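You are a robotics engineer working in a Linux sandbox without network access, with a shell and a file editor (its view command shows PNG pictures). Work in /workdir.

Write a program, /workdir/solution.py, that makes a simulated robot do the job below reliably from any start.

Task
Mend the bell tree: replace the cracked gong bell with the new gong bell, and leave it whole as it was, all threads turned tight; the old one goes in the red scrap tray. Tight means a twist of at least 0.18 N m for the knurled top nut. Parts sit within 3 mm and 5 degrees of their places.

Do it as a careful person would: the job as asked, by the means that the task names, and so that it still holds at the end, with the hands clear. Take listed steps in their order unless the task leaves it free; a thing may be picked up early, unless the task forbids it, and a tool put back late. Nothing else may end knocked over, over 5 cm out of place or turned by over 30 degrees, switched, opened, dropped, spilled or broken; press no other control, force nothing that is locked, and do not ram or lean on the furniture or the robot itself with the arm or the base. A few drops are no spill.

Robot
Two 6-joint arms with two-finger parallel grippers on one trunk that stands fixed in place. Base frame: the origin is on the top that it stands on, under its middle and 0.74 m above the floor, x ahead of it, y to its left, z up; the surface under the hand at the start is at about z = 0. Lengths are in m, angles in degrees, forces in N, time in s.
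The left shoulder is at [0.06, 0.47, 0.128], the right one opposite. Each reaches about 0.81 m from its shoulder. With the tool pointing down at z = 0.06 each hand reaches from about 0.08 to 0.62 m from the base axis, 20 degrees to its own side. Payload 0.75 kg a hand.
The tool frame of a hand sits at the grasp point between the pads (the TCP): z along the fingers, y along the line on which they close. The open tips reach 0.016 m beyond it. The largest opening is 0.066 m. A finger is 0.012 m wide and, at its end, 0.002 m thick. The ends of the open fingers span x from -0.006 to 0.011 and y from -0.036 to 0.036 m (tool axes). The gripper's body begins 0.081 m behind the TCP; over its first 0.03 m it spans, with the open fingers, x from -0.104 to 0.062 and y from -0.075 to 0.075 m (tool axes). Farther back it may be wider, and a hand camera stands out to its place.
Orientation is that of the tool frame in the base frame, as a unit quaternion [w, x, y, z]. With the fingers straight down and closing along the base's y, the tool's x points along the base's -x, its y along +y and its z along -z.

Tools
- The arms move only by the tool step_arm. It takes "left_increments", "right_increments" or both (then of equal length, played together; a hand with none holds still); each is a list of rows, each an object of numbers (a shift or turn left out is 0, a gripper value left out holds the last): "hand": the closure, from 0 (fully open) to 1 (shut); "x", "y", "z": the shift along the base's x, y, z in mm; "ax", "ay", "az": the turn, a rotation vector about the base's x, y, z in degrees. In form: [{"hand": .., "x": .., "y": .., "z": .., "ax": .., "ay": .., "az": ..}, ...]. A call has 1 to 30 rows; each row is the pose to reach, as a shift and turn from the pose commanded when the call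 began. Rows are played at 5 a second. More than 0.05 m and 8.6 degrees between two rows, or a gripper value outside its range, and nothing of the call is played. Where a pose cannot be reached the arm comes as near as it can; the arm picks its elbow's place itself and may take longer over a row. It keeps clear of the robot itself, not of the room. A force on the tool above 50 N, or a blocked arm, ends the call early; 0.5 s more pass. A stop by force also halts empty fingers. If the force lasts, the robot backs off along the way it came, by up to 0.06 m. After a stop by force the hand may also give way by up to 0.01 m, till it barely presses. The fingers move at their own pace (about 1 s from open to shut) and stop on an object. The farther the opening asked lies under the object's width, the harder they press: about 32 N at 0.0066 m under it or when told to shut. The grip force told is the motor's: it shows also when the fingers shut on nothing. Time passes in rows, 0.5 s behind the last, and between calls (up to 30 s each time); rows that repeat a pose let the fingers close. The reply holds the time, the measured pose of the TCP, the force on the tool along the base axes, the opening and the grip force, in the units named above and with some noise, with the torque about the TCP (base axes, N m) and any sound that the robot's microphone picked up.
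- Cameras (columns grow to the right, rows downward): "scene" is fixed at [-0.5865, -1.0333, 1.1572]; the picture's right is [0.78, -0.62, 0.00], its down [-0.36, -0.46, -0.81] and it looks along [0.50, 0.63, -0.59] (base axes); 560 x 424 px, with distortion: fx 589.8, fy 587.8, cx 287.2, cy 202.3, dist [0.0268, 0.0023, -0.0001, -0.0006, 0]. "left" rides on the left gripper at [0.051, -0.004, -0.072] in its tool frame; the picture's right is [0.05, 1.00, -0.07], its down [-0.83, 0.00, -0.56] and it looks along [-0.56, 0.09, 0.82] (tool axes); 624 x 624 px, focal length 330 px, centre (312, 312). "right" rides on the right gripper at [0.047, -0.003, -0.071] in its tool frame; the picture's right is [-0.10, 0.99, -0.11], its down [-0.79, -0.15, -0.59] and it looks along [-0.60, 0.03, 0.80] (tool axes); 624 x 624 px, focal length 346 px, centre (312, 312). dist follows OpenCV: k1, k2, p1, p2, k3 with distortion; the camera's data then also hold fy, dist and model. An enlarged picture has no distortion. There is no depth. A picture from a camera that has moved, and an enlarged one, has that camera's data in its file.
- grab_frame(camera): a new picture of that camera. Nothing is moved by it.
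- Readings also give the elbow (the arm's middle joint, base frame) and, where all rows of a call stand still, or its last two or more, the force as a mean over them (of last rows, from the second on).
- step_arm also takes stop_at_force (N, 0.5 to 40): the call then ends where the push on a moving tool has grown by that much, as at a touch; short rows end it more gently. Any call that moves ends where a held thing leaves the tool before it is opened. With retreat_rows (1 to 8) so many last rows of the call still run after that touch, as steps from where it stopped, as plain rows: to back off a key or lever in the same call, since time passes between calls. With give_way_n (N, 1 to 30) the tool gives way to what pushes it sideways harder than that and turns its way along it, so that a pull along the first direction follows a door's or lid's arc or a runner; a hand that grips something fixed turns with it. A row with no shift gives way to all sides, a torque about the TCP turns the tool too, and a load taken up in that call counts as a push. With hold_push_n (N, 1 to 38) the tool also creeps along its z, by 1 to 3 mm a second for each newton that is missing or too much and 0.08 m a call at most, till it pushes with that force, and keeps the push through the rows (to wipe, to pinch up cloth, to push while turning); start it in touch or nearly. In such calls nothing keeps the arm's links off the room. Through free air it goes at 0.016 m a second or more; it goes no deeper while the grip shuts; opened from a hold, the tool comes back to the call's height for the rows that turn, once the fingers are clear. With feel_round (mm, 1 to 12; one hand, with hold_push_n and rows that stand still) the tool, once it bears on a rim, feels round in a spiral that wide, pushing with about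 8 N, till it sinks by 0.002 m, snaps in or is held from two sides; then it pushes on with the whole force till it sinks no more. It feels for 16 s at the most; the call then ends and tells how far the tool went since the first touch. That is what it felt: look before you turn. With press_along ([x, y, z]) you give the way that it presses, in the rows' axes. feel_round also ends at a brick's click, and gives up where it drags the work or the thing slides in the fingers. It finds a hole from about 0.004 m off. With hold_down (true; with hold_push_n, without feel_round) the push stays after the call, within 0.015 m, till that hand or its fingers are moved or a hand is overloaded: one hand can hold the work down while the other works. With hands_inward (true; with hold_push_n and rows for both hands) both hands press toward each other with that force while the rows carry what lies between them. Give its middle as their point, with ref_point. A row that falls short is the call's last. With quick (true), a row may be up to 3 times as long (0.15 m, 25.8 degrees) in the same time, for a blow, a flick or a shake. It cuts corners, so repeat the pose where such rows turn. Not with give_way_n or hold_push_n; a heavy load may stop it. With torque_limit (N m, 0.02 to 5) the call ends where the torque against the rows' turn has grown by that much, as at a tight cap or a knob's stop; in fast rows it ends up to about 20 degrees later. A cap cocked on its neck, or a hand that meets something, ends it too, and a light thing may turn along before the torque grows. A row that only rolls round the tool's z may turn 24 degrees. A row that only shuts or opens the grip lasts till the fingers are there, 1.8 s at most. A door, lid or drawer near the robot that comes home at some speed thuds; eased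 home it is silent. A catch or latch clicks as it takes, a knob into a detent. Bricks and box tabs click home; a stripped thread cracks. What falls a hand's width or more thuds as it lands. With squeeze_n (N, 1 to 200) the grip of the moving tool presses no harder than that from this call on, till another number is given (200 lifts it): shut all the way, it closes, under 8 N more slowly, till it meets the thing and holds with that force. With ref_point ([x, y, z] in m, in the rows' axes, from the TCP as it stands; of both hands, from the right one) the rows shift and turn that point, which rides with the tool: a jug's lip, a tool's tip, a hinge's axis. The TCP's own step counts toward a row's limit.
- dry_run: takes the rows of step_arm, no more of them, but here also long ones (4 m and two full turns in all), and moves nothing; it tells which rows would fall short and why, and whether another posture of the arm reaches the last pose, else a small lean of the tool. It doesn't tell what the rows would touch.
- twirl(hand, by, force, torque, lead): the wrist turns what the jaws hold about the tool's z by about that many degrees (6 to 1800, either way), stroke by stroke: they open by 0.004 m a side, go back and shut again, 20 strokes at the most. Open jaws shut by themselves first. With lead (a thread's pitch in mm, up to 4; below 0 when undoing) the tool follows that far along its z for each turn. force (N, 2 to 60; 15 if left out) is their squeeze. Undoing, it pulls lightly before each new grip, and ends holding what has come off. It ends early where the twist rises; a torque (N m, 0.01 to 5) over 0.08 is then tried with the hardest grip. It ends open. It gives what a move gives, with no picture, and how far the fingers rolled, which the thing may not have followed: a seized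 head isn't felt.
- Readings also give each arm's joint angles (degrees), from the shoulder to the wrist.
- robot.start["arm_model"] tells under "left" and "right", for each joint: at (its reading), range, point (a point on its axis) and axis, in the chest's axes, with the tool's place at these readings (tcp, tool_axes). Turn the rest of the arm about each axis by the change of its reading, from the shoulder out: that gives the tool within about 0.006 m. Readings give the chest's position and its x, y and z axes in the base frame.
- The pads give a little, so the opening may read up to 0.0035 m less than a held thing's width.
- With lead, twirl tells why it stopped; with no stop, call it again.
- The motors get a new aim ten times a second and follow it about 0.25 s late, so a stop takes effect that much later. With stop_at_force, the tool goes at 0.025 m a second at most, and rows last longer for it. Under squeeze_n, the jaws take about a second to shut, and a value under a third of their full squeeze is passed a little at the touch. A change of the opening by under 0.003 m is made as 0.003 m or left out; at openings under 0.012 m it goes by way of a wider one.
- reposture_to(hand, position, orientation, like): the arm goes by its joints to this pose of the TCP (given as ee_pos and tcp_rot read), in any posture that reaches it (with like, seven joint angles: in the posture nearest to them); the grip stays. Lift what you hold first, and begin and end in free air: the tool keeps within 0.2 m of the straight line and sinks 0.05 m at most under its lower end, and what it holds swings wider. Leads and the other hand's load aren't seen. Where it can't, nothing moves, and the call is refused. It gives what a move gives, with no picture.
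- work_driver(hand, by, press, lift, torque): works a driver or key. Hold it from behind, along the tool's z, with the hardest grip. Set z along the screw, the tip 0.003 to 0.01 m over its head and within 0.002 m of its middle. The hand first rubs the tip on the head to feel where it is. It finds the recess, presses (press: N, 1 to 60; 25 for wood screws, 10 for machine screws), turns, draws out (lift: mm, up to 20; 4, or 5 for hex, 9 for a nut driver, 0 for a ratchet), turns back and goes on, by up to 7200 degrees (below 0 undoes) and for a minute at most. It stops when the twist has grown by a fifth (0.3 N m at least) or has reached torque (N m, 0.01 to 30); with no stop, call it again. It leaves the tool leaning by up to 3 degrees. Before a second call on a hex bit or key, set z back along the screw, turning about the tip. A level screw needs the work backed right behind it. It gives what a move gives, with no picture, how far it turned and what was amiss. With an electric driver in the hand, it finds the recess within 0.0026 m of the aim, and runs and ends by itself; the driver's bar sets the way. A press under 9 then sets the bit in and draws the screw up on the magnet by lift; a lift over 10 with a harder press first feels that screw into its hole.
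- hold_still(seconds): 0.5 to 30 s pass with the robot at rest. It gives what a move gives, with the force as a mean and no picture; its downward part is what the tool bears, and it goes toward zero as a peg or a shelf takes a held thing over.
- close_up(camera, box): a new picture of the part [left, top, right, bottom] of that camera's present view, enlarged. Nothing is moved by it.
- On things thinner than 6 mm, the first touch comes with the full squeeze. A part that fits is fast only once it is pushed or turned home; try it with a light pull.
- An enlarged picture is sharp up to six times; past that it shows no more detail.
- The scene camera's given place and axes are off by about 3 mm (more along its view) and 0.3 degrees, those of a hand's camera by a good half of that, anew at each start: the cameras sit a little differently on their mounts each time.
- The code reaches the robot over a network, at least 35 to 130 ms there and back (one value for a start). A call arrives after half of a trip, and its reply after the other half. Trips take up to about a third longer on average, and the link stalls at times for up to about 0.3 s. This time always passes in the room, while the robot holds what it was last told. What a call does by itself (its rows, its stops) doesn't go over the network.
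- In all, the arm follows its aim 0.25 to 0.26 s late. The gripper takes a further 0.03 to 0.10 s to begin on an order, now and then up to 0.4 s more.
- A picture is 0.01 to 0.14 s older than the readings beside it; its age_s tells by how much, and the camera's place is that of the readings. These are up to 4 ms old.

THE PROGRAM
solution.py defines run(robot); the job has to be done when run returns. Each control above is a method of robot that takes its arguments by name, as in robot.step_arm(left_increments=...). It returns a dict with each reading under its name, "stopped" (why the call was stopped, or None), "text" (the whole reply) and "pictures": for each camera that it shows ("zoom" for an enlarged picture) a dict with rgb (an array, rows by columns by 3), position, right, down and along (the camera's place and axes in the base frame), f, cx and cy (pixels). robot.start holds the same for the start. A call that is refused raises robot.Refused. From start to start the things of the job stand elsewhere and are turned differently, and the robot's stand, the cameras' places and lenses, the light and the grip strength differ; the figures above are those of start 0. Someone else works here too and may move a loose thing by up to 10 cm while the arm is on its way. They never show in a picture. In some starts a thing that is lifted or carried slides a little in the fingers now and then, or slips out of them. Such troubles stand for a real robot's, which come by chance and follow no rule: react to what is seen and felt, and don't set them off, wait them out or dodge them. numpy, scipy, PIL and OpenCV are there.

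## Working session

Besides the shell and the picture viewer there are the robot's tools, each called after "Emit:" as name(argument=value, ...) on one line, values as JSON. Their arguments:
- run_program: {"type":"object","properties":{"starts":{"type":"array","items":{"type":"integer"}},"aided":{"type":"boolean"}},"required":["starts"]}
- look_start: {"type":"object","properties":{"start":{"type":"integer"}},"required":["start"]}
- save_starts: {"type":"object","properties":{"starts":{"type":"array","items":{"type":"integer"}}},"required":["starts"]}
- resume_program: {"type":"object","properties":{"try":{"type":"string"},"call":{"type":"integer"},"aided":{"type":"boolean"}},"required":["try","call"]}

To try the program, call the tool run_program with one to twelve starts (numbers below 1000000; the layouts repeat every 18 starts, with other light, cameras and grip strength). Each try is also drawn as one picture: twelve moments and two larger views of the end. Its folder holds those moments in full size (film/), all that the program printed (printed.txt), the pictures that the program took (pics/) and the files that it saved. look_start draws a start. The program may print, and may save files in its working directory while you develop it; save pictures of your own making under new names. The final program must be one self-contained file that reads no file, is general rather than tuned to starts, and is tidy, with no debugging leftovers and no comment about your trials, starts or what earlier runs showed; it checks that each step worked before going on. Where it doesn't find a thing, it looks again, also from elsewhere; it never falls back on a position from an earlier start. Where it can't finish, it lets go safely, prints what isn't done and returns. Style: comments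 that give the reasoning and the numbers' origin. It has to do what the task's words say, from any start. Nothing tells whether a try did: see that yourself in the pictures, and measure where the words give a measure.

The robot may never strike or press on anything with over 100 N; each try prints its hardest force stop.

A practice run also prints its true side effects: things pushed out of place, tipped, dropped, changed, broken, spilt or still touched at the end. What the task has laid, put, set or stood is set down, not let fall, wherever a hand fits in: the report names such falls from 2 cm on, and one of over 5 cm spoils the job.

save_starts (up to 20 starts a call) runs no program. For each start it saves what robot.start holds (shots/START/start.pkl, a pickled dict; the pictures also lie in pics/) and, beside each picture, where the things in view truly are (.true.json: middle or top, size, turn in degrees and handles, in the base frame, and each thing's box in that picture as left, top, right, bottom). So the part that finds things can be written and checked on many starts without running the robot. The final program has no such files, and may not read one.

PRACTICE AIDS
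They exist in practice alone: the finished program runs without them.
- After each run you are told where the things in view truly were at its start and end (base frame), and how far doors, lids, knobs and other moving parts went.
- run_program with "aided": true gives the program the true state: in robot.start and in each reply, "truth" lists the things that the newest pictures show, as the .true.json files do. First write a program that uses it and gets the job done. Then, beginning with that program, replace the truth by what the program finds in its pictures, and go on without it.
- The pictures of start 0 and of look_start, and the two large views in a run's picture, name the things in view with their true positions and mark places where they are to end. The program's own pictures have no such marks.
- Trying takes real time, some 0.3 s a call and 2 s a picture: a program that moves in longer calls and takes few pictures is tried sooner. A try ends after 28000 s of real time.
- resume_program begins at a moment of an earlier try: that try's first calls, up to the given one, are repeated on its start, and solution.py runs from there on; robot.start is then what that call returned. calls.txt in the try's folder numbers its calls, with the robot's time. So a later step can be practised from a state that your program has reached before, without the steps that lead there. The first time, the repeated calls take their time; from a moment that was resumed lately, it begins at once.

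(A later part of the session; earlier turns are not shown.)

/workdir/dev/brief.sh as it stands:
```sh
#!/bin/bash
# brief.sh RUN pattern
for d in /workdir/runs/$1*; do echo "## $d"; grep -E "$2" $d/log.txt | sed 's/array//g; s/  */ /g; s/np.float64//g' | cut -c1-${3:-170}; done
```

Emit:
run_program(starts=[6,3,2,8], aided=true)

```text
start 6: the program ran to its end; ended at 586 s after 270 calls; force stops 1, the hardest at 60 N; side effects: none; picture: runs/024_start6/film.png
truly, at the start (base frame, m): bell tree foot middle [0.256, -0.055, 0.092], turned -81.0 degrees; largest gong bell middle [0.256, -0.055, 0.052], turned -81.0 degrees; large gong bell middle [0.256, -0.055, 0.079], turned -81.0 degrees; new gong bell middle [0.306, -0.264, 0.02], turned -81.0 degrees; small gong bell middle [0.256, -0.055, 0.133], turned -81.0 degrees; smallest gong bell middle [0.256, -0.055, 0.16], turned -81.0 degrees; knurled top nut middle [0.256, -0.055, 0.196], turned -81.0 degrees; cracked gong bell middle [0.256, -0.055, 0.106], turned -81.0 degrees; red scrap tray top [0.257, 0.164, 0.003], turned -94.0 degrees; red scrap tray middle [0.257, 0.164, 0.005], turned -94.0 degrees; spares tray middle [0.287, -0.298, 0.005], turned -79.0 degrees; leaflet middle [0.547, -0.165, 0.13], turned -96.0 degrees
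truly, at the end (base frame, m): bell tree foot middle [0.23, -0.056, 0.092], turned -65.0 degrees; largest gong bell middle [0.23, -0.056, 0.052], turned -64.0 degrees; large gong bell middle [0.23, -0.056, 0.079], turned -63.0 degrees; new gong bell middle [0.306, -0.264, 0.02], turned -81.0 degrees; small gong bell middle [0.23, -0.056, 0.133], turned -64.0 degrees; smallest gong bell middle [0.23, -0.056, 0.16], turned -63.0 degrees; knurled top nut middle [0.029, -0.322, 0.008], turned 5.0 degrees; cracked gong bell middle [0.23, -0.056, 0.106], turned -64.0 degrees; red scrap tray top [0.257, 0.164, 0.003], turned -94.0 degrees; spares tray middle [0.287, -0.298, 0.005], turned -79.0 degrees; red scrap tray middle [0.257, 0.164, 0.005], turned -94.0 degrees
the top nut is not where it was
the top nut does not stand where it was set down
a part left the fingers
the fingers missed the top nut
the top nut is not where it was
ine 502, in bring
    raise Trouble(f'the {part.name} could not be brought to its place')
core.Trouble: the top nut could not be brought to its place

start 3: the program ran to its end; ended at 675 s after 291 calls; force stops 0; side effects: the hand isn't clear of tree nut; picture: runs/024_start3/film.png
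truly, at the start (base frame, m): bell tree foot middle [0.322, 0.093, 0.092], turned -108.0 degrees; largest gong bell middle [0.322, 0.093, 0.05], turned -108.0 degrees; large gong bell middle [0.322, 0.093, 0.078], turned -108.0 degrees; new gong bell middle [0.271, -0.116, 0.017], turned -108.0 degrees; small gong bell middle [0.322, 0.093, 0.134], turned -108.0 degrees; smallest gong bell middle [0.322, 0.093, 0.162], turned -108.0 degrees; knurled top nut middle [0.322, 0.093, 0.199], turned -108.0 degrees; cracked gong bell middle [0.322, 0.093, 0.106], turned -108.0 degrees; red scrap tray top [0.288, 0.315, 0.0], turned -94.0 degrees; red scrap tray middle [0.288, 0.315, 0.002], turned -94.0 degrees; yellow t-shirt middle [0.512, -0.469, 0.029], its own corners (two of the hem, then the upper outer ends) [[0.506, -0.39, -0.001], [0.515, -0.462, -0.001], [0.415, -0.521, -0.002], [0.588, -0.413, -0.002]], the middle of its top edge [0.491, -0.553, 0.002], 20% lying open; clothes basket middle [0.503, -0.467, 0.031], turned -179.0 degrees
truly, at the end (base frame, m): bell tree foot middle [0.376, 0.154, 0.092], turned -39.0 degrees; largest gong bell middle [0.376, 0.154, 0.05], turned -40.0 degrees; large gong bell middle [0.376, 0.154, 0.078], turned -40.0 degrees; new gong bell middle [0.271, -0.116, 0.017], turned -108.0 degrees; small gong bell middle [0.376, 0.154, 0.134], turned -40.0 degrees; smallest gong bell middle [0.376, 0.154, 0.162], turned -41.0 degrees; knurled top nut middle [0.376, 0.154, 0.199], turned -84.0 degrees; cracked gong bell middle [0.376, 0.154, 0.106], turned -40.0 degrees; red scrap tray top [0.288, 0.315, 0.0], turned -94.0 degrees; red scrap tray middle [0.288, 0.315, 0.002], turned -94.0 degrees; leaflet middle [0.574, -0.02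, 0.126], turned -103.0 degrees; spares tray middle [0.29, -0.138, 0.002], turned -95.0 degrees; yellow t-shirt middle [0.512, -0.469, 0.029], its own corners (two of the hem, then the upper outer ends) [[0.506, -0.39, -0.001], [0.515, -0.462, -0.001], [0.415, -0.521, -0.002], [0.588, -0.413, -0.002]], the middle of its top edge [0.491, -0.553, 0.002], 20% lying open; clothes basket middle [0.503, -0.467, 0.031], turned -179.0 degrees
the fingers missed the top nut
^^
  File "/workdir/dev/job.py", line 430, in undo_nut
    raise Trouble('the top nut does not come off')
core.Trouble: the top nut does not come off

start 2: the program ran to its end; ended at 367 s after 187 calls; force stops 0; side effects: none; picture: runs/024_start2/film.png
truly, at the start (base frame, m): bell tree foot middle [0.274, 0.007, 0.086], turned -89.0 degrees; largest gong bell middle [0.274, 0.007, 0.045], turned -89.0 degrees; large gong bell middle [0.274, 0.007, 0.073], turned -89.0 degrees; new gong bell middle [0.291, -0.208, 0.013], turned -89.0 degrees; small gong bell middle [0.274, 0.007, 0.128], turned -89.0 degrees; smallest gong bell middle [0.274, 0.007, 0.155], turned -89.0 degrees; knurled top nut middle [0.274, 0.007, 0.192], turned -89.0 degrees; cracked gong bell middle [0.274, 0.007, 0.1], turned -89.0 degrees; red scrap tray top [0.258, 0.199, -0.004], turned -107.0 degrees; red scrap tray middle [0.258, 0.199, -0.002], turned -107.0 degrees; spares tray middle [0.275, -0.215, -0.002], turned -103.0 degrees; leaflet middle [0.571, -0.09, 0.123], turned -74.0 degrees
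truly, at the end (base frame, m): bell tree foot middle [0.2, 0.021, 0.086], turned 165.0 degrees; largest gong bell middle [0.2, 0.021, 0.045], turned 165.0 degrees; large gong bell middle [0.2, 0.021, 0.073], turned 164.0 degrees; new gong bell middle [0.291, -0.208, 0.013], turned -89.0 degrees; small gong bell middle [0.2, 0.021, 0.127], turned 164.0 degrees; smallest gong bell middle [0.2, 0.021, 0.155], turned 164.0 degrees; knurled top nut middle [0.2, 0.021, 0.191], turned 115.0 degrees; cracked gong bell middle [0.2, 0.021, 0.1], turned 164.0 degrees; red scrap tray top [0.258, 0.199, -0.004], turned -107.0 degrees; red scrap tray middle [0.258, 0.199, -0.002], turned -107.0 degrees; yellow t-shirt middle [0.529, -0.49, 0.026], its own corners (two of the hem, then the upper outer ends) [[0.516, -0.412, -0.005], [0.532, -0.483, -0.005], [0.436, -0.549, -0.005], [0.6, -0.427, -0.005]], the middle of its top edge [0.515, -0.576, -0.001], 21% lying open; spares tray middle [0.275, -0.215, -0.002], turned -103.0 degrees; clothes basket middle [0.519, -0.488, 0.028], turned -174.0 degrees
the top nut is not where it was
the top nut is not where it was
the fingers missed the top nut
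the top nut is not where it was
the top nut is not where it was
ine 502, in bring
    raise Trouble(f'the {part.name} could not be brought to its place')
core.Trouble: the top nut could not be brought to its place

start 8: the program ran to its end; ended at 488 s after 237 calls; force stops 1, the hardest at 54 N; side effects: none; picture: runs/024_start8/film.png
truly, at the start (base frame, m): bell tree foot middle [0.224, -0.003, 0.098], turned -108.0 degrees; largest gong bell middle [0.224, -0.003, 0.056], turned -108.0 degrees; large gong bell middle [0.224, -0.003, 0.084], turned -108.0 degrees; new gong bell middle [0.17, -0.212, 0.023], turned -108.0 degrees; small gong bell middle [0.224, -0.003, 0.14], turned -108.0 degrees; smallest gong bell middle [0.224, -0.003, 0.168], turned -108.0 degrees; knurled top nut middle [0.224, -0.003, 0.206], turned -108.0 degrees; cracked gong bell middle [0.224, -0.003, 0.112], turned -108.0 degrees; red scrap tray top [0.291, 0.212, 0.005], turned -107.0 degrees; yellow t-shirt middle [0.314, -0.541, 0.034], its own corners (two of the hem, then the upper outer ends) [[0.33, -0.462, 0.005], [0.316, -0.534, 0.005], [0.206, -0.564, 0.004], [0.403, -0.506, 0.004]], the middle of its top edge [0.269, -0.617, 0.009], 21% lying open; clothes basket middle [0.306, -0.535, 0.04], turned 166.0 degrees; red scrap tray middle [0.291, 0.212, 0.007], turned -107.0 degrees; leaflet middle [0.542, -0.014, 0.132], turned -106.0 degrees; spares tray middle [0.179, -0.251, 0.007], turned -150.0 degrees
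truly, at the end (base frame, m): bell tree foot middle [0.219, -0.005, 0.098], turned -103.0 degrees; largest gong bell middle [0.219, -0.005, 0.056], turned -103.0 degrees; large gong bell middle [0.219, -0.005, 0.084], turned -103.0 degrees; new gong bell middle [0.17, -0.212, 0.023], turned -108.0 degrees; small gong bell middle [0.303, -0.153, 0.017], turned -123.0 degrees; smallest gong bell middle [-0.003, -0.205, 0.017], turned -76.0 degrees; knurled top nut middle [-0.006, -0.271, 0.019], turned -177.0 degrees; cracked gong bell middle [0.291, 0.213, 0.023], turned -82.0 degrees; red scrap tray top [0.291, 0.212, 0.005], turned -107.0 degrees; spares tray middle [0.179, -0.251, 0.007], turned -150.0 degrees; red scrap tray middle [0.291, 0.212, 0.007], turned -107.0 degrees; leaflet middle [0.542, -0.014, 0.132], turned -106.0 degrees
the new bell is not where it was
ee(view)
  File "/workdir/dev/job.py", line 124, in see_tree
    raise Missed('the tree is not as expected')
core.Missed: the tree is not as expected
```

```bash
cd /workdir; dev/brief.sh 024 '^(sunk|twists|MISSED|sits|ground|spot|pull|core|  +>|[A-Za-z]*Error)'
```

```text
## /workdir/runs/024_start2
 > stopped in row 21 (left hand): the held thing left the tool; the commanded pose is now the measured one
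MISSED the top nut is not where it was
sits top nut 0.61 [ 0.05 -0.16 0.03] [0.13 0.06]
 > stopped in row 21 (left hand): the held thing left the tool; the commanded pose is now the measured one
MISSED the top nut is not where it was
sits top nut 0.6 [ 0.02 -0.1 0.04] [-0.05 0.02]
 > stopped in row 17 (left hand): the held thing left the tool; the commanded pose is now the measured one
MISSED the fingers missed the top nut
sits top nut 0.59 [-0.1 -0.16 0.06] [0.3 0.18]
 > stopped in row 20 (left hand): the held thing left the tool; the commanded pose is now the measured one
MISSED the top nut is not where it was
sits top nut 0.56 [-0.01 -0.17 0.02] [0.01 0.17]
 > stopped in row 19 (left hand): the held thing left the tool; the commanded pose is now the measured one
MISSED the top nut is not where it was
sits top nut 0.57 [ 0.06 -0.07 0.04] [-0.13 -0.08]
core.Trouble: the top nut could not be brought to its place
## /workdir/runs/024_start3
 > stopped in row 9 (left hand): the held thing left the tool; the commanded pose is now the measured one
MISSED the fingers missed the top nut
sits top nut 0.62 [ 0.62 -0.67 0.71] [-0.1 -0.14]
pull 0.5144647855274131
core.Trouble: the top nut does not come off
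## /workdir/runs/024_start6
pull 0.2837446107787356
pull 0.5072933290657944
pull 0.0895619521273372
MISSED the top nut is not where it was
 > heard: thud
sits top nut 0.16 [-0.37 -0.33 -0.36] [-0.12 -0.02]
spot [ 2. -288. -3.49]
 > stops so far: 1, the hardest at 60 N | stopped in row 4 (right hand): the force on the tool passed its limit at 60 N (the readings are from after the stop); the comman
 > stops so far: 1, the hardest at 60 N
 > stops so far: 1, the hardest at 60 N
 > stops so far: 1, the hardest at 60 N
 > stops so far: 1, the hardest at 60 N
MISSED the top nut does not stand where it was set down
 > stops so far: 1, the hardest at 60 N
 > stops so far: 1, the hardest at 60 N
 > stops so far: 1, the hardest at 60 N
 > stops so far: 1, the hardest at 60 N
 > stops so far: 1, the hardest at 60 N
 > stops so far: 1, the hardest at 60 N
sits top nut 0.19 [1.33 0.15 0.66] [ 0.33 -0.07]
 > stops so far: 1, the hardest at 60 N
 > stops so far: 1, the hardest at 60 N
 > stops so far: 1, the hardest at 60 N
 > stops so far: 1, the hardest at 60 N
 > stops so far: 1, the hardest at 60 N
 > stops so far: 1, the hardest at 60 N
 > stops so far: 1, the hardest at 60 N
 > stops so far: 1, the hardest at 60 N
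 > stops so far: 1, the hardest at 60 N | stopped in row 7 (right hand): the held thing left the tool; the commanded pose is now the measured one
MISSED a part left the fingers
 > stops so far: 1, the hardest at 60 N
 > stops so far: 1, the hardest at 60 N
 > stops so far: 1, the hardest at 60 N
 > stops so far: 1, the hardest at 60 N
 > stops so far: 1, the hardest at 60 N
 > stops so far: 1, the hardest at 60 N
 > stops so far: 1, the hardest at 60 N
sits top nut 0.17 [0.04 0.12 0.05] [-0.11 0.08]
 > stops so far: 1, the hardest at 60 N
 > stops so far: 1, the hardest at 60 N
 > stops so far: 1, the hardest at 60 N
 > stops so far: 1, the hardest at 60 N
 > stops so far: 1, the hardest at 60 N
 > stops so far: 1, the hardest at 60 N
 > stops so far: 1, the hardest at 60 N
 > stops so far: 1, the hardest at 60 N
 > stops so far: 1, the hardest at 60 N
 > stops so far: 1, the hardest at 60 N
 > stops so far: 1, the hardest at 60 N
 > stops so far: 1, the hardest at 60 N
 > stops so far: 1, the hardest at 60 N
MISSED the fingers missed the top nut
 > stops so far: 1, the hardest at 60 N
 > stops so far: 1, the hardest at 60 N
 > stops so far: 1, the hardest at 60 N
 > stops so far: 1, the hardest at 60 N
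 > stops so far: 1, the hardest at 60 N
 > stops so far: 1, the hardest at 60 N
 > stops so far: 1, the hardest at 60 N
sits top nut 0.22 [ 0.48 -0.34 -0.08] [ 0.23 -0.1 ]
 > stops so far: 1, the hardest at 60 N
 > stops so far: 1, the hardest at 60 N
 > stops so far: 1, the hardest at 60 N
MISSED the top nut is not where it was
 > stops so far: 1, the hardest at 60 N
 > stops so far: 1, the hardest at 60 N
 > stops so far: 1, the hardest at 60 N
 > stops so far: 1, the hardest at 60 N
 > stops so far: 1, the hardest at 60 N
 > stops so far: 1, the hardest at 60 N
sits top nut 0.22 [0.74 0.56 0.74] [0.33 0.11]
 > stops so far: 1, the hardest at 60 N
core.Trouble: the top nut could not be brought to its place
## /workdir/runs/024_start8
pull 0.184134165166272
pull 13.176011830862977
spot [ 2. -288. -3.04]
 > stops so far: 1, the hardest at 54 N | stopped in row 5 (right hand): the force on the tool passed its limit at 54 N (the readings are from after the stop); the comman
 > stops so far: 1, the hardest at 54 N
 > stops so far: 1, the hardest at 54 N
 > stops so far: 1, the hardest at 54 N
 > stops so far: 1, the hardest at 54 N
 > stops so far: 1, the hardest at 54 N
 > stops so far: 1, the hardest at 54 N
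 > stops so far: 1, the hardest at 54 N
 > stops so far: 1, the hardest at 54 N
 > stops so far: 1, the hardest at 54 N
 > stops so far: 1, the hardest at 54 N
 > stops so far: 1, the hardest at 54 N
 > stops so far: 1, the hardest at 54 N
spot [ 2. -207. -3.04]
 > stops so far: 1, the hardest at 54 N
 > stops so far: 1, the hardest at 54 N
 > stops so far: 1, the hardest at 54 N
 > stops so far: 1, the hardest at 54 N
 > stops so far: 1, the hardest at 54 N
 > stops so far: 1, the hardest at 54 N
 > stops so far: 1, the hardest at 54 N
 > stops so far: 1, the hardest at 54 N
 > stops so far: 1, the hardest at 54 N
 > stops so far: 1, the hardest at 54 N
 > stops so far: 1, the hardest at 54 N
 > stops so far: 1, the hardest at 54 N
 > stops so far: 1, the hardest at 54 N
 > stops so far: 1, the hardest at 54 N
 > stops so far: 1, the hardest at 54 N
 > stops so far: 1, the hardest at 54 N
 > stops so far: 1, the hardest at 54 N
 > stops so far: 1, the hardest at 54 N
 > stops so far: 1, the hardest at 54 N
 > stops so far: 1, the hardest at 54 N
spot [ 305. -156. -3.04]
 > stops so far: 1, the hardest at 54 N
 > stops so far: 1, the hardest at 54 N
 > stops so far: 1, the hardest at 54 N
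 > stops so far: 1, the hardest at 54 N
 > stops so far: 1, the hardest at 54 N
 > stops so far: 1, the hardest at 54 N
 > stops so far: 1, the hardest at 54 N
 > stops so far: 1, the hardest at 54 N
 > stops so far: 1, the hardest at 54 N
 > stops so far: 1, the hardest at 54 N
 > stops so far: 1, the hardest at 54 N
 > stops so far: 1, the hardest at 54 N
 > stops so far: 1, the hardest at 54 N
 > stops so far: 1, the hardest at 54 N
 > stops so far: 1, the hardest at 54 N
 > stops so far: 1, the hardest at 54 N
 > stops so far: 1, the hardest at 54 N
 > stops so far: 1, the hardest at 54 N
 > stops so far: 1, the hardest at 54 N
 > stops so far: 1, the hardest at 54 N
 > stops so far: 1, the hardest at 54 N
spot [296. 213. 2.96]
 > stops so far: 1, the hardest at 54 N
 > stops so far: 1, the hardest at 54 N
 > stops so far: 1, the hardest at 54 N
 > stops so far: 1, the hardest at 54 N
 > stops so far: 1, the hardest at 54 N
 > stops so far: 1, the hardest at 54 N
 > stops so far: 1, the hardest at 54 N
 > stops so far: 1, the hardest at 54 N
 > stops so far: 1, the hardest at 54 N
 > stops so far: 1, the hardest at 54 N
 > stops so far: 1, the hardest at 54 N
MISSED the new bell is not where it was
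 > stops so far: 1, the hardest at 54 N
 > stops so far: 1, the hardest at 54 N
 > stops so far: 1, the hardest at 54 N
 > stops so far: 1, the hardest at 54 N
 > stops so far: 1, the hardest at 54 N
 > stops so far: 1, the hardest at 54 N
core.Missed: the new bell is not where it was
core.Missed: the tree is not as expected
```

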